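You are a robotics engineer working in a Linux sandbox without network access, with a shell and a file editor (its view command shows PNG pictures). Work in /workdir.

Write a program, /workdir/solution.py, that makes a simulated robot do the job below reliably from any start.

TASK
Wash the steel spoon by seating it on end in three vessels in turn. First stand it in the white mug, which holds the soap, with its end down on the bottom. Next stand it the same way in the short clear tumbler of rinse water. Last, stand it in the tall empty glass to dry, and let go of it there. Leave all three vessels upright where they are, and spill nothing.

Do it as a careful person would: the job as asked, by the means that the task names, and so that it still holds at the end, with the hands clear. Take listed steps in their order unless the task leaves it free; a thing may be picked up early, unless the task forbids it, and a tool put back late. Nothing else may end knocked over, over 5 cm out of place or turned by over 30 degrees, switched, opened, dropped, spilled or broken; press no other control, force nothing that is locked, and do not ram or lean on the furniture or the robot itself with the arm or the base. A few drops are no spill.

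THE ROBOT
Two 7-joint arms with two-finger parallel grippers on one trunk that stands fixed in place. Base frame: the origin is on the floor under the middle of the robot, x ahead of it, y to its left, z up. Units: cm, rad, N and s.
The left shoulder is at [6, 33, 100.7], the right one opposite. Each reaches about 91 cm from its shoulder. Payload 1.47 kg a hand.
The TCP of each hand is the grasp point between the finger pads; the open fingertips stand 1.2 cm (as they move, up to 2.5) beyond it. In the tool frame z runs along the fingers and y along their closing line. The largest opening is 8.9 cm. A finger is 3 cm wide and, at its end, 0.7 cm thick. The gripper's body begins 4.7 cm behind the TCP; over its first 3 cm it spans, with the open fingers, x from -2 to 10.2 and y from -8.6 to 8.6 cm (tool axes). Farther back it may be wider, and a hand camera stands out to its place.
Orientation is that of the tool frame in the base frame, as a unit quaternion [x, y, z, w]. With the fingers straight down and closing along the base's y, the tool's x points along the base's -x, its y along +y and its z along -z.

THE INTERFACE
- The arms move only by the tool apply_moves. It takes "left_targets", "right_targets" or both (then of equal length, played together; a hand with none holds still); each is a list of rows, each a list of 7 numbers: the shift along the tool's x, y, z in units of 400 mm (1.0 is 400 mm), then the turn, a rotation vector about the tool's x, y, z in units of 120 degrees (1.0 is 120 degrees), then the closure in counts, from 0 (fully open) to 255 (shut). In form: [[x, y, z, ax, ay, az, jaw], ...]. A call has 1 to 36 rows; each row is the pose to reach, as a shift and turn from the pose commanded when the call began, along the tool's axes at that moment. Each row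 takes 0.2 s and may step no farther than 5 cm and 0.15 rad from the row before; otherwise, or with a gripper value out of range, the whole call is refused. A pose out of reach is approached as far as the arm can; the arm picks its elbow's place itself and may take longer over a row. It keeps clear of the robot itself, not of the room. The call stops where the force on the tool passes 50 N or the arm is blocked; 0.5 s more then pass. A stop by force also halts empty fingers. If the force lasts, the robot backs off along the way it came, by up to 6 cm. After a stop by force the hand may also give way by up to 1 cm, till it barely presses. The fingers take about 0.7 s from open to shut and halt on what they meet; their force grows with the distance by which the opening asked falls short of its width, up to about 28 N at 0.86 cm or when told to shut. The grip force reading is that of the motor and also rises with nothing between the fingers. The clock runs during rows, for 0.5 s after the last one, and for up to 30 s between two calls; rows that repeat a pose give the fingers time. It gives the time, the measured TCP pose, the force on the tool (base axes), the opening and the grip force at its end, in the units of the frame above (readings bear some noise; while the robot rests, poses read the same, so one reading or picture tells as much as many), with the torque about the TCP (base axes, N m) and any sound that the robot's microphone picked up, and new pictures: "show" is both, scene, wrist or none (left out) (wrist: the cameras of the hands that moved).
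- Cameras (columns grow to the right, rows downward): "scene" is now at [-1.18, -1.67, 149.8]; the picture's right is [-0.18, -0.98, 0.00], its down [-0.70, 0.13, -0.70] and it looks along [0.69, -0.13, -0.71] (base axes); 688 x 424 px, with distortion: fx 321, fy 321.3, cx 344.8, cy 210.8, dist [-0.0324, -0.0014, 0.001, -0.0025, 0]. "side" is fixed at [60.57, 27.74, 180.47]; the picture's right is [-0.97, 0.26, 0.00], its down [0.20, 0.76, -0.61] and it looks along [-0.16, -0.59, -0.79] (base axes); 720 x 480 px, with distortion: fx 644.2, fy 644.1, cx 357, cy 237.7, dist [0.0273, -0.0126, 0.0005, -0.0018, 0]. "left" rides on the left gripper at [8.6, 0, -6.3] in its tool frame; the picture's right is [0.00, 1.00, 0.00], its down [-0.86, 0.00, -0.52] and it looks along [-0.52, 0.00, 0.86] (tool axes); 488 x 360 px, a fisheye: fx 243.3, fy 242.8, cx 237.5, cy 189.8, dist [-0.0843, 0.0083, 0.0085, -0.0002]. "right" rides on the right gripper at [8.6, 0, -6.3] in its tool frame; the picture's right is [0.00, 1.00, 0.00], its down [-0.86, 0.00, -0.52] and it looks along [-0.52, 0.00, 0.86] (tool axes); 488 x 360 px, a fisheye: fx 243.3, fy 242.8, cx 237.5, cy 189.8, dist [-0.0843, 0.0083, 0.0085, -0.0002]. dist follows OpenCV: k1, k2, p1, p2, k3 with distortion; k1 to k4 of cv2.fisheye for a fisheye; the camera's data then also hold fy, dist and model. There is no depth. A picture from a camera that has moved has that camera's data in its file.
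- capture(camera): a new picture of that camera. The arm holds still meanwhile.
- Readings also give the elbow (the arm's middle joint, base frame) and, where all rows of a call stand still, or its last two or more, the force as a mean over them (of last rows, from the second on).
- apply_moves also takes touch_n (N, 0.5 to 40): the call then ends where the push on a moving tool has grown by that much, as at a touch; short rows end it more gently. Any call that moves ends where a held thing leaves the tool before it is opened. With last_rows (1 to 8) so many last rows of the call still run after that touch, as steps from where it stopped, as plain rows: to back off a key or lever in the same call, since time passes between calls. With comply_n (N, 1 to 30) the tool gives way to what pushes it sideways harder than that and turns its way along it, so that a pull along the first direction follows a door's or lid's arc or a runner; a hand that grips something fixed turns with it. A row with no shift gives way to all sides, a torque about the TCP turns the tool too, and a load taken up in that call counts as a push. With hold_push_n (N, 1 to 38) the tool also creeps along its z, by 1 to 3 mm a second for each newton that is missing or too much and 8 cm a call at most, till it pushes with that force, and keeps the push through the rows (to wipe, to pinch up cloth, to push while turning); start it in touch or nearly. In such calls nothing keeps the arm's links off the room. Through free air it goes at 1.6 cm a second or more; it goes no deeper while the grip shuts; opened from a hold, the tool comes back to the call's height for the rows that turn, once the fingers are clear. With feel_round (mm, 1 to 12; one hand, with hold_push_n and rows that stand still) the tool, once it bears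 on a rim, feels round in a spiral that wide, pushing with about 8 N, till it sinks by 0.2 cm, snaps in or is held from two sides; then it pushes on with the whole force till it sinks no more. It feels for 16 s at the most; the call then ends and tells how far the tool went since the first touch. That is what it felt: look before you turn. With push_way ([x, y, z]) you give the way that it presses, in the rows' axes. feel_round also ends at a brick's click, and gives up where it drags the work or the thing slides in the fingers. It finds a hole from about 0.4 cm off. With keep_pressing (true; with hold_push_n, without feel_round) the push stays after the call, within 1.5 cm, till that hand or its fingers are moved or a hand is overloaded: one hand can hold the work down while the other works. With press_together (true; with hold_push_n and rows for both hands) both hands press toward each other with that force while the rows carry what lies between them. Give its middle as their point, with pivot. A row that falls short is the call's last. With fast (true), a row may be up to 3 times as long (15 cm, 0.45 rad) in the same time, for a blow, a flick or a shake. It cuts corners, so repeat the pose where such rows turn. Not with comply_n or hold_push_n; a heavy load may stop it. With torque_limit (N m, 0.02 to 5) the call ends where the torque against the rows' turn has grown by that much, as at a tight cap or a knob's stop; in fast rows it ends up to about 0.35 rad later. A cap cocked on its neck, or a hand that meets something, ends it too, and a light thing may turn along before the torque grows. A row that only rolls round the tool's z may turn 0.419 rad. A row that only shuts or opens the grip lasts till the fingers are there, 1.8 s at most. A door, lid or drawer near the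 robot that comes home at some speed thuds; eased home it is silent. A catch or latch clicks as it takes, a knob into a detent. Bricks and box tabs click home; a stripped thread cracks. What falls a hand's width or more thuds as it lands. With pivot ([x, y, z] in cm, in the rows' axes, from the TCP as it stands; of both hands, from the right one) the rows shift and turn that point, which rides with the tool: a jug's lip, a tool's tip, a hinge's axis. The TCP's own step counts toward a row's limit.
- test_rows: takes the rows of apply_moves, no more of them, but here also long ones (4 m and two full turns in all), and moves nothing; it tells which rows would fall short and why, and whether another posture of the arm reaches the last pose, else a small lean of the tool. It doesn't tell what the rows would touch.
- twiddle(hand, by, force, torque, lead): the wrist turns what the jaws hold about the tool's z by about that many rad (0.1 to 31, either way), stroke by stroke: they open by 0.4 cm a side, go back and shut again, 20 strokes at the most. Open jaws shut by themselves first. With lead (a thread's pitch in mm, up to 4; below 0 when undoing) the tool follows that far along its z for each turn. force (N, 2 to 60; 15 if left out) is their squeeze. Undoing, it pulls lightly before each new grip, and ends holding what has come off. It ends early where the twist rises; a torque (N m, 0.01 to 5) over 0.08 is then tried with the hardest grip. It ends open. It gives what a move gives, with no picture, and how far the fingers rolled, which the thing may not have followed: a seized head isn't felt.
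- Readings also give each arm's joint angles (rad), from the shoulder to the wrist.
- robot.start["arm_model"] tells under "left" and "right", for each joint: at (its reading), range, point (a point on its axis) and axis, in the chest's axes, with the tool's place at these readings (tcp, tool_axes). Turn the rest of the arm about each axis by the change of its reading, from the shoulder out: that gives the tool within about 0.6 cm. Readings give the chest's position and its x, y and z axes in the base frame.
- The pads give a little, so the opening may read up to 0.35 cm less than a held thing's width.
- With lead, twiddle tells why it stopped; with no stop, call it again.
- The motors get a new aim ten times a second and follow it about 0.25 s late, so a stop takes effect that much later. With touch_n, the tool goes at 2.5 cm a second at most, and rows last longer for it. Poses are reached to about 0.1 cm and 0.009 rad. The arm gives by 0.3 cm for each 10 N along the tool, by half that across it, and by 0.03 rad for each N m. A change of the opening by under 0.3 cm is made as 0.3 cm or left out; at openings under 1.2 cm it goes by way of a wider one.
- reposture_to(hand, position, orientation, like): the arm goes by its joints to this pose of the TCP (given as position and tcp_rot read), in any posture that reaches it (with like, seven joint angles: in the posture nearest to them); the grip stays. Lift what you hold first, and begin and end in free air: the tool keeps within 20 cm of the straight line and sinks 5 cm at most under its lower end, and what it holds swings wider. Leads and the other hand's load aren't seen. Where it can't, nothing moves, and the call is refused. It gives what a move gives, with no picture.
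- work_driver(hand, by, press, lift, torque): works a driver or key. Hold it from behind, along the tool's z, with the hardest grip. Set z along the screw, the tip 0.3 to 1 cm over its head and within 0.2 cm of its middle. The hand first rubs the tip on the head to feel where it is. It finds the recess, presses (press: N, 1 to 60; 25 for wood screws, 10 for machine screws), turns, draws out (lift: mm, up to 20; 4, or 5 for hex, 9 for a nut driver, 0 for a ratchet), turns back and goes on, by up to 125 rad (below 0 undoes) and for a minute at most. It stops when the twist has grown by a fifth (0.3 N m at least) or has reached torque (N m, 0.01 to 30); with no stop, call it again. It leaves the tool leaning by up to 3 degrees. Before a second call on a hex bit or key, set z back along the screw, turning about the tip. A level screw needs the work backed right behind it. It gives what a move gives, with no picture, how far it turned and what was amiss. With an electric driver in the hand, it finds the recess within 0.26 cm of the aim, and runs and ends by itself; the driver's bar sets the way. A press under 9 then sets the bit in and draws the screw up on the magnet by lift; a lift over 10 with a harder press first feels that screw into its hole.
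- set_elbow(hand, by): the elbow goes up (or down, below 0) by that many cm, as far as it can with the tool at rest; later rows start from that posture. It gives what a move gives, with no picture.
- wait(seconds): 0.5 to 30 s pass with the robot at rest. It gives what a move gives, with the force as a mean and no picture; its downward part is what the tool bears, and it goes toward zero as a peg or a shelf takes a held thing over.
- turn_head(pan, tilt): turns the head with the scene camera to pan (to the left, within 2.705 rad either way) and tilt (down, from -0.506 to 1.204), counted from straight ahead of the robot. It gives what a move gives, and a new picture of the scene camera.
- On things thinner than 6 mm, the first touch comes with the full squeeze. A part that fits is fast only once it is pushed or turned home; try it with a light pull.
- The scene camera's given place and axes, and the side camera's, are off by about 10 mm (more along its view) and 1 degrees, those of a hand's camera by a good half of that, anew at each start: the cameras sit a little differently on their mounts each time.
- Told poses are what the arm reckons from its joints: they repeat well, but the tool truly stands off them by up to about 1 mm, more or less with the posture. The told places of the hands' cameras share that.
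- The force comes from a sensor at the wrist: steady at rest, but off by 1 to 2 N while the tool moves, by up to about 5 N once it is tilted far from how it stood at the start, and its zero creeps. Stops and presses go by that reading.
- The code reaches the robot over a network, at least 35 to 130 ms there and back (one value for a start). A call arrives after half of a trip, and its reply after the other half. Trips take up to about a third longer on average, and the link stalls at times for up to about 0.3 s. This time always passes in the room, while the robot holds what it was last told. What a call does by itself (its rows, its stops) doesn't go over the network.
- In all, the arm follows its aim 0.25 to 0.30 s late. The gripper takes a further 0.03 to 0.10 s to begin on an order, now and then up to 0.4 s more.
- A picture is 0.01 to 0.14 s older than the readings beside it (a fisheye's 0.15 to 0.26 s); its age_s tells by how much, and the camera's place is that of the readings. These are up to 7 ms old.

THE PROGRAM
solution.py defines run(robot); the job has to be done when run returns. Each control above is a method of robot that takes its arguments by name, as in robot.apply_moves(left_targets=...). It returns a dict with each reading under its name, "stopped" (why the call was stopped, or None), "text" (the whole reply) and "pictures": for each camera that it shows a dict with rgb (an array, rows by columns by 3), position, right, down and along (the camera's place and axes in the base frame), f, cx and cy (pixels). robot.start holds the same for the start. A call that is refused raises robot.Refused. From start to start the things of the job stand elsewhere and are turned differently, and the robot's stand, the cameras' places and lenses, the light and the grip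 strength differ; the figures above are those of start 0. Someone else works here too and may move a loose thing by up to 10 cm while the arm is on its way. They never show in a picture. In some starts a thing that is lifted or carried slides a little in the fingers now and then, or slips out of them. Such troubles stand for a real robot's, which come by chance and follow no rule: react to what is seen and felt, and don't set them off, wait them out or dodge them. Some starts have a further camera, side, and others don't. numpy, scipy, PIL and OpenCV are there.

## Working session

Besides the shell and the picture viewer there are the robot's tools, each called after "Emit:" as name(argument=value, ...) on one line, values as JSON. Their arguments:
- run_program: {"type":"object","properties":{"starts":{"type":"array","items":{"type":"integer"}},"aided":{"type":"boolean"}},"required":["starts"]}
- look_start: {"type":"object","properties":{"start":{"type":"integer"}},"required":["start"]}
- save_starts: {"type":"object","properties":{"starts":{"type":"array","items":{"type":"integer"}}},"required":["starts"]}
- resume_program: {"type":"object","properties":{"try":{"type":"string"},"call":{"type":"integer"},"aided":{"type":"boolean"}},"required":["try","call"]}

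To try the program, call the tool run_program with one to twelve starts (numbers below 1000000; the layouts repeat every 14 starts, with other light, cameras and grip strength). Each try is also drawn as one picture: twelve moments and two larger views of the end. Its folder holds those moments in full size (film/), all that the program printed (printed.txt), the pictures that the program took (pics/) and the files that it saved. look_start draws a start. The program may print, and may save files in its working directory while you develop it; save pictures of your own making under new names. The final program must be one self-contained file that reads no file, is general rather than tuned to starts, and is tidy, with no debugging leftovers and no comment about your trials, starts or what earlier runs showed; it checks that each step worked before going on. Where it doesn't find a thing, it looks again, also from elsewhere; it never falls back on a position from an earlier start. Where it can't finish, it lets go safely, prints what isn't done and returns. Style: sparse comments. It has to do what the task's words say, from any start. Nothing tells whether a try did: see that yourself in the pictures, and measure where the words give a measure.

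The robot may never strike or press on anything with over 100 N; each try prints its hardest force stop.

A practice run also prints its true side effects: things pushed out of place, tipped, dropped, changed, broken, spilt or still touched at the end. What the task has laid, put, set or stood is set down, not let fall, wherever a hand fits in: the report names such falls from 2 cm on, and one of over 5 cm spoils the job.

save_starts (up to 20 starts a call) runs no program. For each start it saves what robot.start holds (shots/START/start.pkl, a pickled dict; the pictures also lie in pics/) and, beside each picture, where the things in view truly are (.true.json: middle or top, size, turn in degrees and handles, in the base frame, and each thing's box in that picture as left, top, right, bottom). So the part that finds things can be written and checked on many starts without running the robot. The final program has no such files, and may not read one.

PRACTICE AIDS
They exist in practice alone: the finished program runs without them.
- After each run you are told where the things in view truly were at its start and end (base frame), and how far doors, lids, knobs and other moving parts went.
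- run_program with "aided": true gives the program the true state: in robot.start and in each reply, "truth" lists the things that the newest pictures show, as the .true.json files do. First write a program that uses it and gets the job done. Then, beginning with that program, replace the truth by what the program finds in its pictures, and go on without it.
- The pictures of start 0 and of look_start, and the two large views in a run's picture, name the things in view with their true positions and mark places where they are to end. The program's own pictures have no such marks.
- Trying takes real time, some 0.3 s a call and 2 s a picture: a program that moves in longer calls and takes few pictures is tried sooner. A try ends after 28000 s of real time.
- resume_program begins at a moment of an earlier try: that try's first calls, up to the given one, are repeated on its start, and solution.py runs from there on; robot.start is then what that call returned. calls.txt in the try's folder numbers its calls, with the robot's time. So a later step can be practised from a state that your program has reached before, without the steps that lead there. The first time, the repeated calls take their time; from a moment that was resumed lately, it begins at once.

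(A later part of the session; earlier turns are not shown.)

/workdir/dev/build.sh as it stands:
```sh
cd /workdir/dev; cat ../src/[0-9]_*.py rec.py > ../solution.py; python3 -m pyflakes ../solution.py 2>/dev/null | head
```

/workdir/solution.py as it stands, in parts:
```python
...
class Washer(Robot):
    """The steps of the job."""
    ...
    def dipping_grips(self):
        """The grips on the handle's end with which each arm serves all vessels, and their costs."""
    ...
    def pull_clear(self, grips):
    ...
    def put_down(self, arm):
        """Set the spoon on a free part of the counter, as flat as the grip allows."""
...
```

```bash
cd /workdir; cat src/4_job.py
```

```text
# ---------------------------------------------------------------- the job

# Where each hand's camera stands and what it looks at, from the counter's corner.
SURVEY = {
    "left": [((6, 30, 36), (16, 22, 0)), ((26, 32, 29), (25, 22, 0)),
             ((10, 17, 31), (14, 14, 0)), ((14, 46, 32), (20, 38, 0))],
    "right": [((6, 20, 34), (16, 20, 0)), ((25, 16, 29), (26, 17, 0)), ((15, 32, 28), (20, 30, 0))],
}
LOOKOUT = {"left": ((4, 54, 32), (18, 20, 6)), "right": ((-6, 12, 32), (18, 22, 6))}
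# Where the cameras stand for the last look, from the tall glass.
INSPECTION = {"left": [(-2, 20, 17), (-15, 15, 17)], "right": [(-12, 2, 22), (-22, -2, 17)]}


class Robot:
    """Checked moves and pictures."""

    def __init__(self, robot):
        self.robot = robot
        self.rng = np.random.default_rng(0)
        self.arms = {name: Arm(name, robot.start) for name in ("left", "right")}
        self.errors = np.zeros((len(CAMERAS), 13))
        self.room = None
        self.setbacks = 0

    def other(self, arm):
        return self.arms["left" if arm.name == "right" else "right"]

    def call(self, control, **arguments):
        reply = getattr(self.robot, control)(**arguments)
        for arm in self.arms.values():
            arm.read(reply)
        stopped = reply["stopped"] or ""
        if stopped or control == "reposture_to" or "out of reach" in reply["text"]:
            for arm in self.arms.values():
                if arguments.get("hand") == arm.name or arm.name + "_targets" in arguments:
                    arm.aim = arm.tool
        if "left the tool" in stopped:
            for arm in self.arms.values():
                arm.spoon = None
            raise Moved("the spoon slipped out")
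        return stopped

    def view(self, name, picture):
        return View(name, picture, self.arms, self.errors)

    def look(self, *names):
        return [self.view(name, self.robot.capture(camera=name)["pictures"][name]) for name in names]

    def go(self, arm, goal):
        """Take the arm to a posture round everything that is known, planning anew if it strays."""
        for _ in range(3):
            for q in arm.strides(self.room.route(arm, goal, self.other(arm), self.rng)):
                self.reposture(arm, q)
                if np.abs(arm.q - q).max() > 0.4:
                    break
            if np.allclose(q, goal):
                return
        raise NoWay(f"the {arm.name} arm does not keep to its way")

    def reposture(self, arm, q):
        tool = arm.frames(q)[7]
        try:
            stopped = self.call("reposture_to", hand=arm.name, position=tool[:3, 3].tolist(), like=q.tolist(),
                                orientation=Rotation.from_matrix(tool[:3, :3]).as_quat().tolist())
        except self.robot.Refused:
            stopped = self.follow(arm, arm.frames(np.linspace(arm.q, q, 25)[1:])[7], touch_n=8)
        if stopped:
            raise Trouble(f"the {arm.name} arm was stopped: {stopped}")

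    def follow(self, arm, tools, **options):
        """Move the tool through a row of poses. Gives the reason of a stop."""
        changes = inv(arm.aim) @ tools
        spins = Rotation.from_matrix(changes[:, :3, :3]).as_rotvec() / np.radians(120)
        rows = [row + [arm.jaw] for row in np.hstack([changes[:, :3, 3] / 40, spins]).tolist()]
        arm.aim = tools[-1]
        return self.call("apply_moves", **{arm.name + "_targets": rows + rows[-1:]}, **options)

    def slide(self, arm, tool, step=1.5, **options):
        change = inv(arm.aim) @ tool
        six = np.concatenate([change[:3, 3], Rotation.from_matrix(change[:3, :3]).as_rotvec()])
        count = int(np.clip(np.ceil(max(norm(six[:3]) / step, norm(six[3:]) / 0.08)), 1, 35))
        return self.follow(arm, arm.aim @ nudge(np.linspace(0, six, count + 1)[1:]), **options)

    def shift(self, arm, by, **options):
        return self.slide(arm, pose(at=by) @ arm.aim, **options)

    def sidestep(self, arm, shifts):
        """Make the first of some straight moves that the arm has room for."""
        q, reached = arm.shifted(np.tile(arm.q, (len(shifts), 1)), np.array(shifts))
        room = np.where(reached, self.room.clearance(arm, q, arm.gap, arm.spoon, self.other(arm)), -np.inf)
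        if room.max() > 0:
            self.shift(arm, shifts[np.argmax(np.minimum(room, 1.0))])

    def rise(self, arm):
        centres, radii = arm.balls(arm.q, arm.gap, arm.spoon)
        lack = COUNTER + 21 - (centres[:, 2] - radii)[LINK_COUNT:].min()
        if lack > 0:
            self.sidestep(arm, [share * lack * Z for share in (1, 0.75, 0.5, 0.25)])

    def grip(self, arm, *gaps):
        jaws = [int(np.clip(round(255 * (1 - gap / OPEN)), 0, 255)) for gap in gaps]
        arm.jaw = jaws[-1]
        self.call("apply_moves", **{arm.name + "_targets": [[0] * 6 + [jaw] for jaw in jaws + jaws[-1:]]})

    def aim_camera(self, arm, eyes, penalty, target, avoid=None):
        """Bring a hand's camera to the best of some places, looking at the target."""
        roll = turn(2, self.rng.uniform(0, 2 * np.pi, len(eyes)))
        tools = pose(axes(target - eyes, X + Y) @ roll, eyes) @ inv(SIGHT)
        q, index, cost = self.room.options(arm, tools, arm.gap, other=self.other(arm))
        if len(q) == 0:
            raise NoWay(f"no place for the {arm.name} camera")
        room = self.room.clearance(arm, q, arm.gap, other=self.other(arm))
        if avoid is not None:
            centres, radii = arm.balls(q, arm.gap)
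            cost += crowding((ball_distance(centres[:, ::2], *avoid) - radii[::2]).min(1) - 6)
        cost += penalty[index] + 0.3 * np.maximum(4 - room, 0)
        self.go(arm, q[np.argmin(cost + 0.3 * norm(q - arm.q, axis=1))])
        self.call("wait", seconds=0.5)

    def watch(self, arm, station, avoid=None):
        eye, target = (self.room.point(*at) for at in station)
        eye[:2] += self.rng.normal(size=2) * min(2 * self.setbacks, 5)
        offsets = self.rng.normal(size=(500, 3)) * np.linspace(0.5, 9, 500)[:, None]
        self.aim_camera(arm, eye + offsets, 0.15 * norm(offsets, axis=1), target, avoid)

    def observe(self, arm, target, facing, avoid):
        """Look down at the target past the other arm, as nearly along `facing` as can be."""
        bearing, rise, reach = self.rng.uniform((0, 0.2, 24), (2 * np.pi, 0.9, 50), (3000, 3)).T
        rays = turn(2, bearing) @ turn(1, -rise) @ X
        eyes = target + rays * reach[:, None]
        blocked = np.maximum(5 - ball_distance(np.linspace(target, eyes, 8)[1:], *avoid).min(0), 0)
        penalty = 0.08 * np.abs(reach - 30) + 4 * (1 - np.abs(rays @ facing)) + 3 * np.abs(rise - 0.55) + blocked
        free = np.nonzero(place(inv(self.room.corner), eyes)[:, 1] > 4)[0]
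        best = free[np.argsort(penalty[free])[:900]]
        self.aim_camera(arm, eyes[best], penalty[best], target, avoid)

    def find_room(self):
        views = [self.view(name, picture) for name, picture in self.robot.start["pictures"].items()
                 if name != "side"]
        for pan in (-0.3, 0.3, -0.8, None):
            corner, plain = find_corner(views, pose(at=(50, -30, COUNTER)), 40, np.linspace(-0.3, 0.3, 13), 0.5)
            if plain > 0.25:
                break
            if pan is None:
                raise Trouble("the counter was not found")
            self.call("turn_head", pan=pan, tilt=0.7)
            views += self.look("scene")
        self.room = Room(corner)
        ray = self.room.point(18, 22, 8) - self.robot.start["pictures"]["scene"]["position"]
        self.call("turn_head", pan=float(np.arctan2(ray[1], ray[0])), tilt=float(np.arctan2(-ray[2], norm(ray[:2]))))
```

```bash
cd /workdir; head -c 29000 src/5_wash.py
```

```text
class Washer(Robot):
    """The steps of the job."""

    def __init__(self, robot):
        super().__init__(robot)
        self.todo = list(VESSELS)
        self.lying = None

    @property
    def holder(self):
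        return next((arm for arm in self.arms.values() if arm.spoon is not None), None)

    # looking

    def survey(self):
        """Look over the counter with the free hands, and find what stands and lies on it."""
        room, views = self.room, []
        for arm in sorted(self.arms.values(), key=lambda arm: arm.tool[2, 3]):
            for station in SURVEY[arm.name] + [LOOKOUT[arm.name]] if arm.spoon is None else ():
                with suppress(NoWay):
                    self.watch(arm, station)
                    views += self.look(arm.name)
        views += self.look("scene")
        note("survey", count=len(views))
        if not room.clutter:
            calibrate(views, self.errors, room.corner)
            room.corner, _ = find_corner(views[:-1], room.corner, 5, np.linspace(-0.08, 0.08, 17), 0.25)
            room.clutter = find_clutter(views, room.corner)
        room.vessels = find_vessels(views, room.corner)
        dbg("room", room.corner[:2, 3], room.corner[1, 0], *room.vessels.values())
        if self.holder is None:
            self.lying, plain = find_lying(views, room.corner, self.rng)
            dbg("spoon", along_spoon(self.lying, 9.45), self.lying[:3, 0], self.lying[2, 2])
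            if plain < 0.33:
                raise Trouble("the spoon was not found")
        room.surveyed = True

    def lose_track(self):
        for arm in self.arms.values() if self.room.surveyed else ():
            self.rise(arm)
        self.room.surveyed = False

    def spoon_still_there(self):
        before = self.lying
        self.lying, plain = fit_lying(self.look(*CAMERAS), before, self.rng, 3)
        dbg("still there", plain, apart(before, self.lying))
        note("lying", old=before)
        return plain > 0.25 and apart(before, self.lying) < 1.2

    def find_rim(self, name, views, near):
        at, plain = fit_ring(views, near, VESSELS[name].rim, VESSELS[name].height, 1.5)
        dbg("rim", plain, at - near)
        return at if plain > 0.3 else None

    def see_held(self, arm):
        """Measure the spoon in the hand, from pictures on both sides of a small move."""
        spoon, home = arm.tool @ arm.spoon, arm.aim
        sight = along_spoon(spoon, 9.0) - (self.other(arm).tool @ HAND_CAMERA)[:3, 3]
        across = 3.5 * unit(np.cross(sight, spoon[:3, 0]))
        self.sidestep(arm, [Z + across, Z - across, 3 * Z + across, 3 * Z - across, 2 * Z])
        aside, firsts = arm.tool, self.look(*CAMERAS)
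        self.slide(arm, home)
        seconds, shots = self.look(*CAMERAS), []
        self.check_hold(arm)
        for first, second in zip(firsts, seconds):
            edges = (first.edges, second.edges) if first.name == arm.name else (changes(first, second),) * 2
            shots += zip((first, second), edges, (aside, arm.tool))
        held, plain = max((fit_held(shots, arm.spoon, self.rng, width) for width in (1, 2.5)), key=lambda fit: fit[1])
        note("held", arm=arm.name, spoon=arm.spoon, fit=held)
        dbg("held", plain, apart(held, arm.spoon), place(inv(held), 0.8 * Z[None])[0], arm.gap)
        if plain < 0.27:
            raise Trouble("the spoon was not seen in the hand")
        before, arm.spoon = arm.spoon, held
        if apart(before, held) > 2.5:
            raise Trouble("the spoon has shifted in the fingers")
        return firsts + seconds

    # choosing

    def dip_options(self, arm, name, grip, other=None):
        """The best spoon pose in a vessel, the posture above it and the cost."""
        vessel = VESSELS[name]
        spoons, lean = stood(self.room.vessels[name], vessel)
        gap = RELEASE_GAP if name == LAST else 0.5
        q, index, cost = self.room.options(arm, spoons @ grip, gap, Z * hover(vessel), other=other)
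        if len(q) == 0:
            return None, None, np.inf
        best = np.argmin(cost + lean[index])
        return spoons[index[best]], q[best], cost[best] + lean[index[best]]

    def dipping_grips(self):
        """The grips on the handle's end with which each arm serves all vessels, and their costs."""
        grips = {name: [] for name in self.arms}
        for arm, slant, camera in product(self.arms.values(), (20, 30, 40, 50), (-1, 1)):
            pair = [flat_grip(2.2, np.radians(slant), side, camera) for side in (-1, 1)]
            cost = max(self.dip_options(arm, name, pair[0])[2] for name in self.todo)
            if np.isfinite(cost):
                grips[arm.name] += [(grip, cost + 0.015 * (50 - slant) + 1.0 * (camera < 0)) for grip in pair]
        if not any(grips.values()):
            raise Trouble("neither arm reaches all vessels")
        return grips

    @staticmethod
    def onward_cost(held, grips):
        return min([cost + crowding(grip_room(held, grip)) for grip, cost in grips], default=np.inf)

    def pick_plan(self, lying, grips):
        """The cost of the best grip on a lying spoon, its arm, its tool pose and the posture above it."""
        picks = list(product((6.5, 7.5, 8.5, 9.5, 10.5), np.radians([-42, -33, -24, -12, 0, 12, 24, 33, 42]), (-1, 1)))
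        tools = level(lying) @ np.array([edge_grip(*pick) for pick in picks])
        held = inv(lying) @ tools
        plans = [(np.inf, None, None, None)]
        for arm in self.arms.values():
            q, index, cost = self.room.options(arm, tools, PICKING_GAP, 8 * Z)
            least, which = cheapest(index, cost, len(tools))
            for i in np.nonzero(np.isfinite(least))[0]:
                onward = self.onward_cost(held[i], grips[self.other(arm).name])
                if onward > 5:
                    onward = min(onward, 5 + 3 * (not grips[arm.name]) + self.onward_cost(held[i], BETWEEN_GRIPS))
                total = least[i] + onward + 0.25 * abs(picks[i][0] - 8.5) + 0.5 * abs(abs(picks[i][1]) - 0.3)
                plans.append((total, arm, tools[i], q[which[i]]))
        return min(plans, key=lambda plan: plan[0])

    def pull_plan(self, grips):
        """How a shut hand, its tip in the bowl, can draw the spoon to where it can be picked up."""
        yaw, lean, roll = self.rng.uniform(0, (2 * np.pi, 0.9, 2 * np.pi), (600, 3)).T
        rots = turn(2, yaw) @ turn(1, np.pi - lean) @ turn(2, roll)
        tips = FINGERTIP * Z - np.clip(rots[:, 2] / 0.3, -1, 1) * (1.5, 0.7, 0)
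        tools = pose(rots, along_spoon(self.lying, 15.6) - np.einsum("nij,nj->ni", rots, tips))
        above = [(arm, *self.room.options(arm, tools, 0, 8 * Z)) for arm in self.arms.values()]
        plans = [(np.inf, None, None, None, None)]
        for length, bearing in product((4, 7, 11), np.arange(12) * np.pi / 6):
            pull, hands = length * turn(2, bearing) @ X, []
            leeway = [self.room.leeway(pose(at=share * pull) @ self.lying) for share in np.linspace(0, 1, 5)]
            for arm, q, index, cost in above if min(leeway[1:]) > min(leeway[0], 0.5) else ():
                for shift in (pull / 2 - 8 * Z, pull - 8 * Z, pull) if len(q) else ():
                    there, reached = arm.shifted(q, shift)
                    cost = cost + crowding(np.where(reached, self.room.clearance(arm, there, 0), -1)) / 3
                hands += [(cost[k], arm, tools[index[k]], q[k], pull) for k in np.argsort(cost)[:1] if cost[k] < 30]
            if hands:
                cost, *hand = min(hands, key=lambda plan: plan[0])
                plans.append((cost + 0.1 * length + self.pick_plan(pose(at=pull) @ self.lying, grips)[0], *hand))
        return min(plans, key=lambda plan: plan[0])

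    def meeting(self, giver, grips):
        """A grip for the other hand, and postures in which both meet above the counter."""
        taker, count = self.other(giver), 1500
        grips = [(grip, cost + crowding(grip_room(inv(giver.spoon), grip))) for grip, cost in grips]
        grips = sorted((g for g in grips if g[1] < 50), key=lambda g: g[1])[:4]
        middle = self.rng.uniform((9, 10, 9), (28, 36, 26), (count, 3))
        rots = Rotation.random(count, self.rng).as_matrix()
        spoons = pose(rots, place(self.room.corner, middle) - rots @ spoon_point(10.0))
        tools = spoons @ inv(giver.spoon)
        q, index, cost = self.room.options(giver, tools, PASSING_GAP, spoon=giver.spoon)
        least, which = cheapest(index, cost, count)
        to_vessel = norm(place(self.room.corner, middle)[:, None, :2] - list(self.room.vessels.values()), axis=2)
        least += 0.06 * middle[:, 2] + 0.1 * np.maximum(11 - to_vessel.min(1), 0)
        least += 0.08 * np.maximum(16 - middle[:, 0], 0) + 0.4 * tools[:, 2, 2]
        top = np.argsort(least)[:min(150, np.isfinite(least).sum())]
        plans = []
        for grip, extra in grips if len(top) else []:
            reach = spoons[top] @ grip
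            q_taker, index, cost = self.room.options(taker, reach, PASSING_GAP, -STANDOFF * reach[:, :3, 2])
            cost += least[top][index] + extra
            plans += [(cost[k], grip, q[which[top[index[k]]]], q_taker[k]) for k in np.argsort(cost)[:150]]
        if not plans:
            return None
        cost, grip, q_giver, q_taker = (np.array(column) for column in zip(*plans))
        gone, leaves = giver.shifted(q_giver, -STANDOFF * giver.frames(q_giver)[7][:, :3, 2])
        near, _ = taker.shifted(q_taker, STANDOFF * taker.frames(q_taker)[7][:, :3, 2])
        room = self.room.clearance(giver, gone, PASSING_GAP)
        for pair in ((q_giver, q_taker), (q_giver, near), (gone, near)):
            (first, radii), (second, _) = giver.balls(pair[0], PASSING_GAP), taker.balls(pair[1], PASSING_GAP)
            for a, b in ((first, second), (second, first)):
                room = np.minimum(room, (ball_distance(a, b, radii) - radii)[:, :LINK_COUNT].min(1) - 3)
        cost += crowding(np.where(leaves, room, -1))
        best = np.argmin(cost)
        dbg("meeting", cost[best], place(inv(self.room.corner) @ giver.frames(q_giver[best])[7] @ giver.spoon, spoon_point(np.array([0, 18.9]))).ravel())
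        return (grip[best], q_giver[best], q_taker[best]) if cost[best] < 50 else None

    # doing

    def check_hold(self, arm):
        if arm.gap < 0.06:
            arm.spoon = None
            raise Moved("the fingers are empty")

    def touch_down(self, arm, tool):
        """Come down on a tool pose until something is felt. Gives the height above it."""
        self.slide(arm, pose(at=8 * Z) @ tool)
        if not self.slide(arm, pose(at=0.8 * Z) @ tool, step=0.5, touch_n=4):
            self.slide(arm, pose(at=-0.9 * Z) @ tool, step=0.08, touch_n=2.5)
        dbg("touched", arm.tool[2, 3] - tool[2, 3])
        return arm.tool[2, 3] - tool[2, 3]

    def pull_clear(self, grips):
        cost, arm, tool, q, pull = self.pull_plan(grips)
        if cost > 50:
            raise Moved("no hand can get at the spoon")
        dbg("pull", cost, arm.name, pull, tool[:3, 2])
        self.make_way(self.other(arm), arm, q)
        self.grip(arm, 0.3)
        self.go(arm, q)
        if not self.spoon_still_there():
            raise Moved("the spoon is no longer where it lay")
        if self.touch_down(arm, tool) < 1.0:
            self.shift(arm, pull, step=0.4, touch_n=10)
            self.lying = pose(at=(arm.tool - tool)[:3, 3] * (1, 1, 0)) @ self.lying
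        self.shift(arm, 8 * Z, step=0.6)

    def pick_up(self):
        grips = self.dipping_grips()
        cost, arm, tool, q = self.pick_plan(self.lying, grips)
        if cost > 12:
            return self.pull_clear(grips)
        dbg("picker", cost, arm.name, (inv(self.lying) @ tool)[:3, 2:].T.ravel())
        self.make_way(self.other(arm), arm, q)
        self.grip(arm, PICKING_GAP)
        self.go(arm, q)
        grip = inv(level(self.lying)) @ tool
        if not self.spoon_still_there():
            raise Moved("the spoon is no longer where it lay")
        tool = level(self.lying) @ grip
        if self.touch_down(arm, tool) < 0.4 and self.spoon_still_there():
            self.shift(arm, 0.06 * Z)
            self.grip(arm, 0)
            if 0.2 < arm.gap < 1.8:
                arm.spoon = inv(arm.tool) @ self.lying
            else:
                self.grip(arm, PICKING_GAP)
        dbg("gap", arm.gap)
        self.slide(arm, pose(at=8 * Z) @ tool, step=0.6)
        if arm.spoon is None:
            raise Moved("the fingers did not get the spoon")
        self.check_hold(arm)

    def hand_over(self, giver, grip, q_giver, q_taker):
        taker = self.other(giver)
        self.grip(taker, PASSING_GAP)
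        self.make_way(taker, giver, q_giver)
        self.go(giver, q_giver)
        self.go(taker, q_taker)
        self.see_held(giver)
        if grip_room(inv(giver.spoon), grip) < -0.3:
            raise Trouble("the spoon has shifted in the fingers")
        tool = giver.tool @ giver.spoon @ grip
        self.slide(taker, tool @ pose(at=-5 * Z))
        if not self.slide(taker, tool, step=0.5, touch_n=4):
            self.grip(taker, 1.5, 0)
        dbg("taken", taker.gap, giver.gap, taker.force, (inv(tool) @ taker.tool)[:3, 3])
        if not 0.06 < taker.gap < 1.8:
            self.grip(taker, PASSING_GAP)
            self.shift(taker, -STANDOFF * taker.tool[:3, 2])
            raise Trouble("the second hand missed the spoon")
        taker.spoon, giver.spoon = inv(taker.tool) @ giver.tool @ giver.spoon, None
        self.grip(giver, PASSING_GAP - 0.8)
        self.shift(giver, -STANDOFF * giver.tool[:3, 2], step=1.0)
        self.check_hold(taker)

    def regrip(self):
        """Pass the spoon on: to a grip for dipping if there is one, else to a grip in between."""
        giver, grips = self.holder, self.dipping_grips()
        between = [(grip, cost + min(self.onward_cost(grip, grips[giver.name]), 20)) for grip, cost in BETWEEN_GRIPS]
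        for choice in (grips[self.other(giver).name],) * 2 + (between,):
            plan = self.meeting(giver, choice)
            if plan:
                return self.hand_over(giver, *plan)
        raise Trouble("the hands cannot meet")

    def make_way(self, arm, mover, goal):
        """Send an arm to where it watches the counter, if it is near the other's goal."""
        avoid = mover.balls(goal, mover.gap, mover.spoon)
        centres, radii = arm.balls(arm.q, arm.gap)
        if (ball_distance(centres, *avoid) - radii).min() < 6:
            self.watch(arm, LOOKOUT[arm.name], avoid)

    def dip(self, name):
        """Lower the spoon into a vessel until its tip bears on the bottom."""
        arm, vessel = self.holder, VESSELS[name]
        spoon, q, cost = self.dip_options(arm, name, inv(arm.spoon))
        dbg("dip", name, cost, q)
        self.observe(self.other(arm), along_spoon(spoon, 14.0) + hover(vessel) * Z, spoon[:3, 2], arm.balls(q, arm.gap))
        self.go(arm, q)
        at = self.find_rim(name, self.see_held(arm), self.room.vessels[name])
        if at is None:
            raise Moved(f"the {name} is no longer where it stood")
        tool = pose(at=(*(at - self.room.vessels[name]), 0)) @ spoon @ inv(arm.spoon)
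        self.room.vessels[name] = at
        above = pose(at=hover(vessel) * Z) @ tool
        self.slide(arm, above)
        touched = (self.slide(arm, pose(at=1.5 * Z) @ tool, step=0.45, touch_n=2.0)
                   or self.slide(arm, pose(at=-1.5 * Z) @ tool, step=0.12, touch_n=1.5))
        dbg("bottom", arm.tool[2, 3] - tool[2, 3], touched[:20], arm.force)
        seated = touched and -0.7 < arm.tool[2, 3] - tool[2, 3] < 0.7
        if seated:
            self.call("wait", seconds=2.0)
            self.check_hold(arm)
            seated = self.find_rim(name, self.look(*CAMERAS), at) is not None
            note("bottom", arm=arm.name, spoon=arm.spoon)
        if seated:
            self.todo.remove(name)
        if not self.todo:
            return self.let_go(arm)
        self.slide(arm, above, step=1.0)
        if not seated:
            raise Trouble(f"the spoon did not come to stand on the bottom of the {name}")

    def let_go(self, arm):
        arm.spoon = None
        self.grip(arm, *np.linspace(0.8, RELEASE_GAP, 8))
        self.shift(arm, 4 * Z - 3 * arm.tool[:3, 2], step=0.5)
        self.sidestep(arm, [6 * Z, 3 * Z])
        self.lose_track()

    def put_down(self, arm):
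        """Set the spoon on a free part of the counter, as flat as the grip allows."""
        x, y, yaw, dip, roll = self.rng.uniform((12, 10, 0, 0, 0), (34, 38, 2 * np.pi, 0.7, 2 * np.pi), (3000, 5)).T
        rots = turn(2, yaw) @ turn(1, dip) @ turn(0, roll)
        spots = place(self.room.corner, np.column_stack([x, y, np.full_like(x, 3.5)]))
        tools = pose(rots, spots - rots @ spoon_point(16.5)) @ inv(arm.spoon)
        q, index, cost = self.room.options(arm, tools, RELEASE_GAP, spoon=arm.spoon)
        if len(q) == 0:
            raise NoWay("no place to put the spoon down")
        cost += (10 * dip + 1 - np.cos(roll) + 2 * tools[:, 2, 2] + self.room.exposure(tools[:, :3, 3]))[index]
        self.make_way(self.other(arm), arm, q[np.argmin(cost)])
        self.go(arm, q[np.argmin(cost)])
        self.shift(arm, -8 * Z, step=0.25, touch_n=2.0)
        self.let_go(arm)

    def fit_to_dip(self, arm):
        """Whether the pads hold the handle's end, and enough of it for the ways still to go."""
        s = np.arange(0, SPOON_LENGTH, 0.1)
        x, _, z = place(arm.spoon, spoon_point(s)).T
        pinched = s[(np.abs(x) < 1.5) & (z > -2) & (z < FINGERTIP)]
        return (0.1 * len(pinched) > 0.6 + 0.7 * len(self.todo) and pinched[0] < 2.5
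                and self.dip_options(arm, self.todo[0], inv(arm.spoon))[0] is not None)

    def advance(self):
        arm = self.holder
        if not self.room.surveyed:
            self.survey()
        elif arm is None:
            self.pick_up()
        elif self.setbacks >= 4:
            self.put_down(arm)
        elif self.fit_to_dip(arm):
            self.dip(self.todo[0])
        else:
            self.regrip()

    def wash(self):
        for _ in range(36):
            if not self.todo or self.setbacks > 5:
                break
            try:
                self.advance()
                self.setbacks = 0
            except Trouble as trouble:
                print(f"Setback: {trouble}.")
                self.setbacks += 1
                if isinstance(trouble, Moved):
                    with suppress(Trouble):
                        self.lose_track()

    def withdraw(self):
        """Free the hands and take them clear. Tells whether the spoon is seen to stand in the glass."""
        for _ in range(3):
            if self.holder:
                with suppress(Trouble):
                    self.put_down(self.holder)
        views = []
        for arm in sorted(self.arms.values(), key=lambda arm: -arm.tool[0, 3]):
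            stations = [LOOKOUT[arm.name]]
            if not self.todo:
                glass = place(inv(self.room.corner), np.array([(*self.room.vessels[LAST], COUNTER + 13)]))[0]
                stations[:0] = [(glass + offset, glass) for offset in INSPECTION[arm.name]]
            for station in stations:
                with suppress(Trouble):
                    self.watch(arm, station)
                    views += self.look(arm.name)
        if self.todo:
            return False
        views += self.look("scene")
        at = self.find_rim(LAST, views, self.room.vessels[LAST])
        dbg("standing", at is not None and find_standing(views, at, VESSELS[LAST], self.rng)[1])
        return at is not None and find_standing(views, at, VESSELS[LAST], self.rng)[1] > 0.27


def run(robot):
    washer = Washer(robot)
    try:
        washer.find_room()
        washer.wash()
        if not washer.withdraw():
            print("The spoon is not seen standing in the tall glass.")
    except (Trouble, robot.Refused) as trouble:
        print(f"Stopped: {trouble}.")
    for name in washer.todo:
        print(f"Not done: standing the spoon in the {name}.")
```

```bash
cd /workdir; tail -c +29001 src/5_wash.py; cat dev/rec.py src/rec.py 2>/dev/null
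```

```text
import pickle as _pk, time as _time, traceback as _tb
class _Rec:
    def __init__(s,r):
        s.r=r; s.start=r.start; s.Refused=r.Refused; s.log=[('start',{},r.start)]; s.truth={t['name']:t for t in r.start.get('truth',[])}
    def __getattr__(s,n):
        def f(**k):
            try: r=getattr(s.r,n)(**k)
            except s.r.Refused as e:
                print('REFUSED',len(s.log),n,str(e)[:300]); raise
            s.log.append((n,k,r)); s.truth.update({t['name']:t for t in r.get('truth',[])})
            if n=='reposture_to':
                d=np.array(r[k['hand']+'_joint angles'])-k['like']
                if np.abs(d).max()>.25: print('  posture off',len(s.log)-1,d.round(2),np.round(k['like'],2))
            odd=[l for l in r['text'].split('\n') if not l.startswith(('left_','right_','chest','head','time','taken','stops so far')) and 'joints allow' not in l and 'as much as was asked' not in l]
            if odd: print('  !',len(s.log)-1,n,r.get('time'),odd)
            return r
        return f
_run=run
_REC=None
def dbg(*a):
    print('[%d]'%(len(_REC.log)-1),*[np.round(x,2) if isinstance(x,(np.ndarray,float,np.floating)) else x for x in a])
def note(tag,**k): _REC.notes.append((len(_REC.log)-1,tag,k))
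def run(robot):
    global _REC
    np.set_printoptions(suppress=True,linewidth=200)
    _REC=r=_Rec(robot); r.notes=[]; t=_time.time(); c=_time.process_time()
    import io,contextlib
    buf=io.StringIO()
    try:
        with contextlib.redirect_stdout(buf): _run(r)
    finally:
        _pk.dump((r.log,r.notes),open('log.pkl','wb')); open('out.txt','w').write(buf.getvalue())
        print('\n'.join(l[:200] for l in buf.getvalue().split('\n') if l and not l.startswith('['))[-900:]); print('real %.0f cpu %.0f'%(_time.time()-t,_time.process_time()-c))
```

```bash
cd /workdir; sh dev/build.sh; cat dev/dry.py | head -80; sed -n 215,232p src/1_arm.py; ls runs | tail -20
```

```text
# kinematic stand-in, to catch plain errors before a real try
import sys; from common import *
src=open('../solution.py').read(); exec(src[:src.index('import pickle as _pk')])
def dbg(*a): print(*[np.round(x,2) if isinstance(x,(np.ndarray,float,np.floating)) else x for x in a])
def note(*a,**k): pass
np.set_printoptions(suppress=True,linewidth=200)
class Sim:
    class Refused(Exception): pass
    def __init__(s,i):
        s.start=start(i); s.r=dict(s.start); s.truth=truth(i); s.A={h:Arm(h,s.start) for h in ('left','right')}; s.n=0
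    def put(s,h,q):
        T=s.A[h].frames(np.array(q))[7]; s.r.update({h+'_joint angles':list(q),h+'_position':T[:3,3],h+'_tcp_rot':Rotation.from_matrix(T[:3,:3]).as_quat(),'stopped':None}); s.A[h].read(s.r); s.n+=1
    def reposture_to(s,hand,like,**k): s.put(hand,like); return s.r
    def wait(s,**k): s.r['stopped']=None; return s.r
    turn_head=wait
    def capture(s,camera): return s.start
    def apply_moves(s,touch_n=None,**k):
        (key,rows),=k.items(); h=key.split('_')[0]; a=s.A[h]; row=np.array(rows[-1],float); stop=touch_n in (1.5,2.5)
        T=a.tool@nudge(np.r_[row[:3]*40,row[3:6]*np.radians(120)]*(.5 if stop else 1))
        q,ok=a.shifted(a.q[None],T[:3,3]-a.tool[:3,3]); s.put(h,q[0]); s.r[h+'_finger_gap']=max(.3,8.9*(1-row[6]/255)); s.r['stopped']='touch' if stop else None
        if not ok[0]: print('SHORT',q)
        return s.r
def _survey(s):
    R=s.room
    for h in ('left','right'):
        for st in SURVEY[h]+[LOOKOUT[h]]: s.watch(s.arms[h],st)
    print('corner err',R.corner[:2,3]-off(i)[:2]-[42,-38],R.corner[1,0].round(2)); R.corner=pose(at=off(i)+[42,-38,91.5]); T=s.robot.truth
    for n in VESSELS:
        a=np.radians(T[n]['yaw']); R.vessels[n]=np.array(T[n]['centre'][:2])-(n=='mug')*1.85*np.array([np.cos(a),np.sin(a)])
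    R.clutter=[(*R.point(x,y,0)[:2],*p) for x,y in ((13.2,57),(38.8,54.3)) for p in PAN]+[(*R.point(39.2,10,0)[:2],*BOTTLE)]
    s.lying=pose(turn(2,np.radians(T['spoon']['yaw'])),[*T['spoon']['centre'][:2],91.5])@pose(at=(-9.45,0,0)); R.surveyed=True
Washer.survey=_survey; Washer.look=lambda *a:[]; Washer.spoon_still_there=lambda s:True; Washer.see_held=lambda *a:[]; Washer.find_rim=lambda s,n,v,near:near
find_standing=lambda *a:(0,1)
import time
for i in map(int,sys.argv[1:]):
    t=time.time(); S=Sim(i); print('=====',i); run(S); print(S.n,time.time()-t)
        """Postures for the tool poses, after backing off by `back`: angles, pose index and cost."""
        q, index = arm.postures(tools)
        room = self.clearance(arm, q, gap, spoon if back is None else None, other)
        strain = np.exp((arm.low - q) / 0.12).sum(1) + np.exp((q - arm.high) / 0.12).sum(1)
        good = room > 0
        for _ in range(0 if back is None else 2):
            q, index, room, strain = q[good], index[good], room[good], strain[good]
            q, good = arm.shifted(q, np.broadcast_to(back, (len(tools), 3))[index] / 2)
            room = np.minimum(room, self.clearance(arm, q, gap, None, other))
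            good &= room > 0
        strain += np.exp((arm.low - q) / 0.12).sum(1) + np.exp((q - arm.high) / 0.12).sum(1)
        cost = crowding(room) + 0.4 * strain + 0.15 * norm(q - arm.q, axis=1)
        return q[good], index[good], cost[good]

    def leeway(self, lying):
        """The least distance from a lying spoon to what stands on the counter, and to the counter's edges."""
        balls = spoon_balls()
        centres, things = place(lying, balls[:, :3]), np.array([c for c in self.cylinders() if c[3] == 0])
007_start13
007_start17
007_start2
007_start4
007_start5
007_start6
007_start7
007_start8
008_start20
008_start21
008_start22
008_start23
008_start24
008_start25
008_start26
008_start27
009_start26
010_start26
011_start26
012_start2
```

```bash
cd /workdir/dev; timeout 550 python3 dry.py 0 9 2>&1 | tail -40
```

```text
===== 0
corner err [-1.25  0.25] 0.0
picker 5.03 left [ 0.54 -0.   -0.84  7.4  -0.    2.91]
touched -0.05
gap 0.3
meeting 5.25 [11.25 23.92 20.61 28.21 21.05 12.72]
taken 0.3 0.3 [0. 0. 0.] [-0.  0.  0.]
dip mug 0.56 [ 1.42  0.69 -1.45  1.3  -0.37  1.95 -1.48]
bottom -0.0 touch [0. 0. 0.]
dip tumbler 0.14 [ 1.63  0.44 -1.    1.3  -0.65  1.93 -1.35]
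bottom -0.0 touch [0. 0. 0.]
dip tall glass 1.71 [ 1.1   0.31 -0.9   1.31 -0.77  1.34 -1.75]
bottom -0.0 touch [0. 0. 0.]
standing 1
135 18.418129205703735
===== 9
corner err [-1.25  1.25] 0.0
picker 4.02 left [ 0.54  0.   -0.84  8.4   0.    2.91]
touched -0.05
gap 0.3
meeting 4.87 [16.43 38.   20.73 34.45 33.01 23.62]
taken 0.3 0.3 [0. 0. 0.] [-0. -0. -0.]
dip mug 0.88 [ 1.86  0.59 -1.79  1.81 -0.64  1.52 -1.48]
bottom -0.0 touch [0. 0. 0.]
dip tumbler 0.12 [ 1.93  0.31 -1.41  1.71 -0.93  1.45 -1.4 ]
bottom -0.0 touch [0. 0. 0.]
dip tall glass 1.53 [ 1.65  0.37 -1.57  1.62 -0.83  1.11 -1.67]
bottom -0.0 touch [0. 0. 0.]
standing 1
141 16.626683473587036
```

```bash
cd /workdir/dev; cat > force1.py <<'EOF'


_pick=Washer.pick_up
def _pick_once(s):
    if not getattr(s,'_pulled',0):
        s._pulled=1
        return s.pull_clear(s.dipping_grips())
    return _pick(s)
Washer.pick_up=_pick_once
_dip=Washer.dip
def _dip_once(s,name):
    if name=='tumbler' and not getattr(s,'_put',0):
        s._put=1
        return s.put_down(s.holder)
    return _dip(s,name)
Washer.dip=_dip_once
EOF
cat ../src/[0-9]_*.py force1.py rec.py > ../solution.py
```

```text
(no output)
```

Emit:
run_program(starts=[0,3,9,10], aided=true)

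```text
start 0: the program ran to its end; ended at 571 s after 390 calls; force stops 0; side effects: none; picture: runs/013_start0/film.png
truly, at the start (base frame, cm): spoon middle [68.9, -17.5, 92.4], turned -6.0 degrees; mug middle [48.5, -27.3, 96.2], turned 85.0 degrees; tumbler middle [47.4, -12.6, 96.1], turned -142.0 degrees; tall glass middle [65.6, -30.2, 99.0], turned 143.0 degrees; black pot middle [55.6, 19.5, 96.8], turned -163.0 degrees
truly, at the end (base frame, cm): spoon middle [64.7, -28.5, 102.0], turned -78.0 degrees; mug middle [48.5, -27.3, 96.2], turned 85.0 degrees; tumbler middle [47.4, -12.6, 96.1], turned -142.0 degrees; tall glass middle [65.6, -30.2, 99.0], turned 143.0 degrees; black pot middle [55.6, 19.5, 96.8], turned -163.0 degrees; lid middle [81.2, -28.0, 111.7], turned -158.0 degrees; colander middle [80.3, 16.5, 98.5], turned -148.0 degrees; dressing bottle middle [81.2, -28.0, 101.9], turned -158.0 degrees; dishwasher start button middle [45.4, -28.0, 78.9], slid to -0.0 (shut 0.0, open 0.2)
truly, parts that move: dishwasher program dial turns from 0 (shut) to 240 (open) degrees: 0 at the start, 0 to 0 on the way, 0 at the end; dishwasher power button slides from 0 (shut) to 2 (open) mm: -0 at the start, -0 to -0 on the way, -0 at the end; dishwasher start button slides from 0 (shut) to 2 (open) mm: -0 at the start, -0 to -0 on the way, -0 at the end; far dish cupboard door turns from 0 (shut) to 88 (open) degrees: 0 at the start, 0 to 0 on the way, 0 at the end; near dish cupboard door turns from 0 (shut) to 105 (open) degrees: 0 at the start, 0 to 0 on the way, 0 at the end
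Setback: the spoon is no longer where it lay.
  posture off 183 [-1.6   0.22 -0.02  0.1  -4.78 -0.36 -1.78] [ 0.62 -1.21 -0.08  2.38  2.62 -0.93  1.12]
real 1332 cpu 92

start 3: the program ran to its end; ended at 790 s after 587 calls; force stops 0; side effects: none; picture: runs/013_start3/film.png
truly, at the start (base frame, cm): spoon middle [82.3, 14.1, 92.4], turned -173.0 degrees; mug middle [67.7, -9.8, 96.2], turned -5.0 degrees; tumbler middle [64.2, 10.2, 96.1], turned -94.0 degrees; tall glass middle [82.8, 2.4, 99.0], turned 53.0 degrees; freezer door middle [51.3, -49.9, 143.8], turned to 0.0 degrees (shut 0.0, open 78.0)
truly, at the end (base frame, cm): spoon middle [81.2, 1.3, 101.9], turned 15.0 degrees; mug middle [67.7, -9.8, 96.2], turned -5.0 degrees; tumbler middle [64.2, 10.2, 96.1], turned -94.0 degrees; tall glass middle [82.8, 2.4, 99.0], turned 53.0 degrees; black pot middle [70.6, 44.5, 96.8], turned -163.0 degrees; colander middle [95.3, 41.5, 98.5], turned -148.0 degrees; dishwasher program dial middle [59.5, 25.0, 79.5], turned to 0.0 degrees (shut 0.0, open 240.0); lid middle [96.2, -3.0, 111.7], turned -158.0 degrees; dishwasher start button middle [60.4, -3.0, 78.9], slid to -0.0 (shut 0.0, open 0.2)
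truly, parts that move: freezer door turns from 0 (shut) to 78 (open) degrees: 0 at the start, 0 to 0 on the way, 0 at the end; dishwasher start button slides from 0 (shut) to 2 (open) mm: -0 at the start, -0 to -0 on the way, -0 at the end; dishwasher program dial turns from 0 (shut) to 240 (open) degrees: 0 at the start, 0 to 0 on the way, 0 at the end; near dish cupboard door turns from 0 (shut) to 105 (open) degrees: 0 at the start, 0 to 0 on the way, 0 at the end; far dish cupboard door turns from 0 (shut) to 88 (open) degrees: 0 at the start, 0 to 0 on the way, 0 at the end
Setback: the spoon is no longer where it lay.
Setback: the spoon is no longer where it lay.
Setback: the spoon is no longer where it lay.
  posture off 369 [ 0.25 -0.01 -0.25  0.    0.01 -0.   -0.  ] [-0.88  0.03  0.75  1.46  0.61  1.33  1.52]
Setback: the spoon is no longer where it lay.
real 1894 cpu 131

start 9: the program ran to its end; ended at 608 s after 455 calls; force stops 0; side effects: none; picture: runs/013_start9/film.png
truly, at the start (base frame, cm): spoon middle [71.7, -9.7, 92.4], turned 0.0 degrees; mug middle [49.5, -34.9, 96.2], turned 72.0 degrees; tumbler middle [56.2, -20.8, 96.1], turned -136.0 degrees; tall glass middle [63.5, -34.1, 99.0], turned 121.0 degrees; black pot middle [55.6, 14.5, 96.8], turned -163.0 degrees
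truly, at the end (base frame, cm): spoon middle [64.2, -35.8, 101.9], turned 114.0 degrees; mug middle [49.5, -34.9, 96.2], turned 72.0 degrees; tumbler middle [56.2, -20.8, 96.1], turned -136.0 degrees; tall glass middle [63.5, -34.1, 99.0], turned 121.0 degrees; black pot middle [55.6, 14.5, 96.8], turned -163.0 degrees; colander middle [80.3, 11.5, 98.5], turned -148.0 degrees; lid middle [81.2, -33.0, 111.7], turned -158.0 degrees; dishwasher power button middle [45.4, 1.0, 78.9], slid to -0.0 (shut 0.0, open 0.2); dishwasher program dial middle [44.5, -5.0, 79.5], turned to 0.0 degrees (shut 0.0, open 240.0); dressing bottle middle [81.2, -33.0, 101.9], turned -158.0 degrees
truly, parts that move: dishwasher program dial turns from 0 (shut) to 240 (open) degrees: 0 at the start, 0 to 0 on the way, 0 at the end; dishwasher power button slides from 0 (shut) to 2 (open) mm: -0 at the start, -0 to -0 on the way, -0 at the end; near dish cupboard door turns from 0 (shut) to 105 (open) degrees: 0 at the start, 0 to 0 on the way, 0 at the end; far dish cupboard door turns from 0 (shut) to 88 (open) degrees: 0 at the start, 0 to 0 on the way, 0 at the end; upper light switch turns from 0 (shut) to 36 (open) degrees: 36 at the start, 36 to 36 on the way, 36 at the end
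  posture off 24 [-0.28 -0.01  0.29 -0.   -0.01  0.    0.01] [ 1.24  0.05 -0.9   1.28  0.09  1.79 -2.69]
  ! 71 apply_moves 103.4 ['stopped in row 3 (right hand): the held thing left the tool; the commanded pose is now the measured one']
Setback: the spoon slipped out.
Setback: the fingers did not get the spoon.
real 1443 cpu 103

start 10: the program ran to its end; ended at 672 s after 482 calls; force stops 0; side effects: none; picture: runs/013_start10/film.png
truly, at the start (base frame, cm): spoon middle [66.0, -5.1, 92.4], turned 2.0 degrees; mug middle [53.7, -24.6, 96.2], turned -106.0 degrees; tumbler middle [50.5, -6.5, 96.1], turned 88.0 degrees; tall glass middle [73.8, -16.7, 99.0], turned 146.0 degrees; black pot middle [60.6, 19.5, 96.8], turned -163.0 degrees
truly, at the end (base frame, cm): spoon middle [74.8, -15.1, 101.9], turned -128.0 degrees; mug middle [53.7, -24.6, 96.2], turned -106.0 degrees; tumbler middle [50.5, -6.5, 96.1], turned 88.0 degrees; tall glass middle [73.8, -16.7, 99.0], turned 146.0 degrees; black pot middle [60.6, 19.5, 96.8], turned -163.0 degrees; lid middle [86.2, -28.0, 111.7], turned -158.0 degrees; colander middle [85.3, 16.5, 98.5], turned -148.0 degrees; dishwasher start button middle [50.4, -28.0, 78.9], slid to -0.0 (shut 0.0, open 0.2); dishwasher program dial middle [49.5, 0.0, 79.5], turned to 0.0 degrees (shut 0.0, open 240.0); dishwasher power button middle [50.4, 6.0, 78.9], slid to -0.0 (shut 0.0, open 0.2)
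truly, parts that move: dishwasher program dial turns from 0 (shut) to 240 (open) degrees: 0 at the start, 0 to 0 on the way, 0 at the end; dishwasher power button slides from 0 (shut) to 2 (open) mm: -0 at the start, -0 to -0 on the way, -0 at the end; dishwasher start button slides from 0 (shut) to 2 (open) mm: -0 at the start, -0 to -0 on the way, -0 at the end; far dish cupboard door turns from 0 (shut) to 88 (open) degrees: 0 at the start, 0 to 0 on the way, 0 at the end; near dish cupboard door turns from 0 (shut) to 105 (open) degrees: 0 at the start, 0 to 0 on the way, 0 at the end
Setback: the spoon is no longer where it lay.
  ! 135 reposture_to 190.0 ['stopped (right hand): the held thing left the tool; the commanded pose is now the measured one']
Setback: the spoon slipped out.
  ! 316 apply_moves 444.8 ['stopped in row 4 (right hand): the held thing left the tool; the commanded pose is now the measured one']
Setback: the spoon slipped out.
real 1523 cpu 120
```

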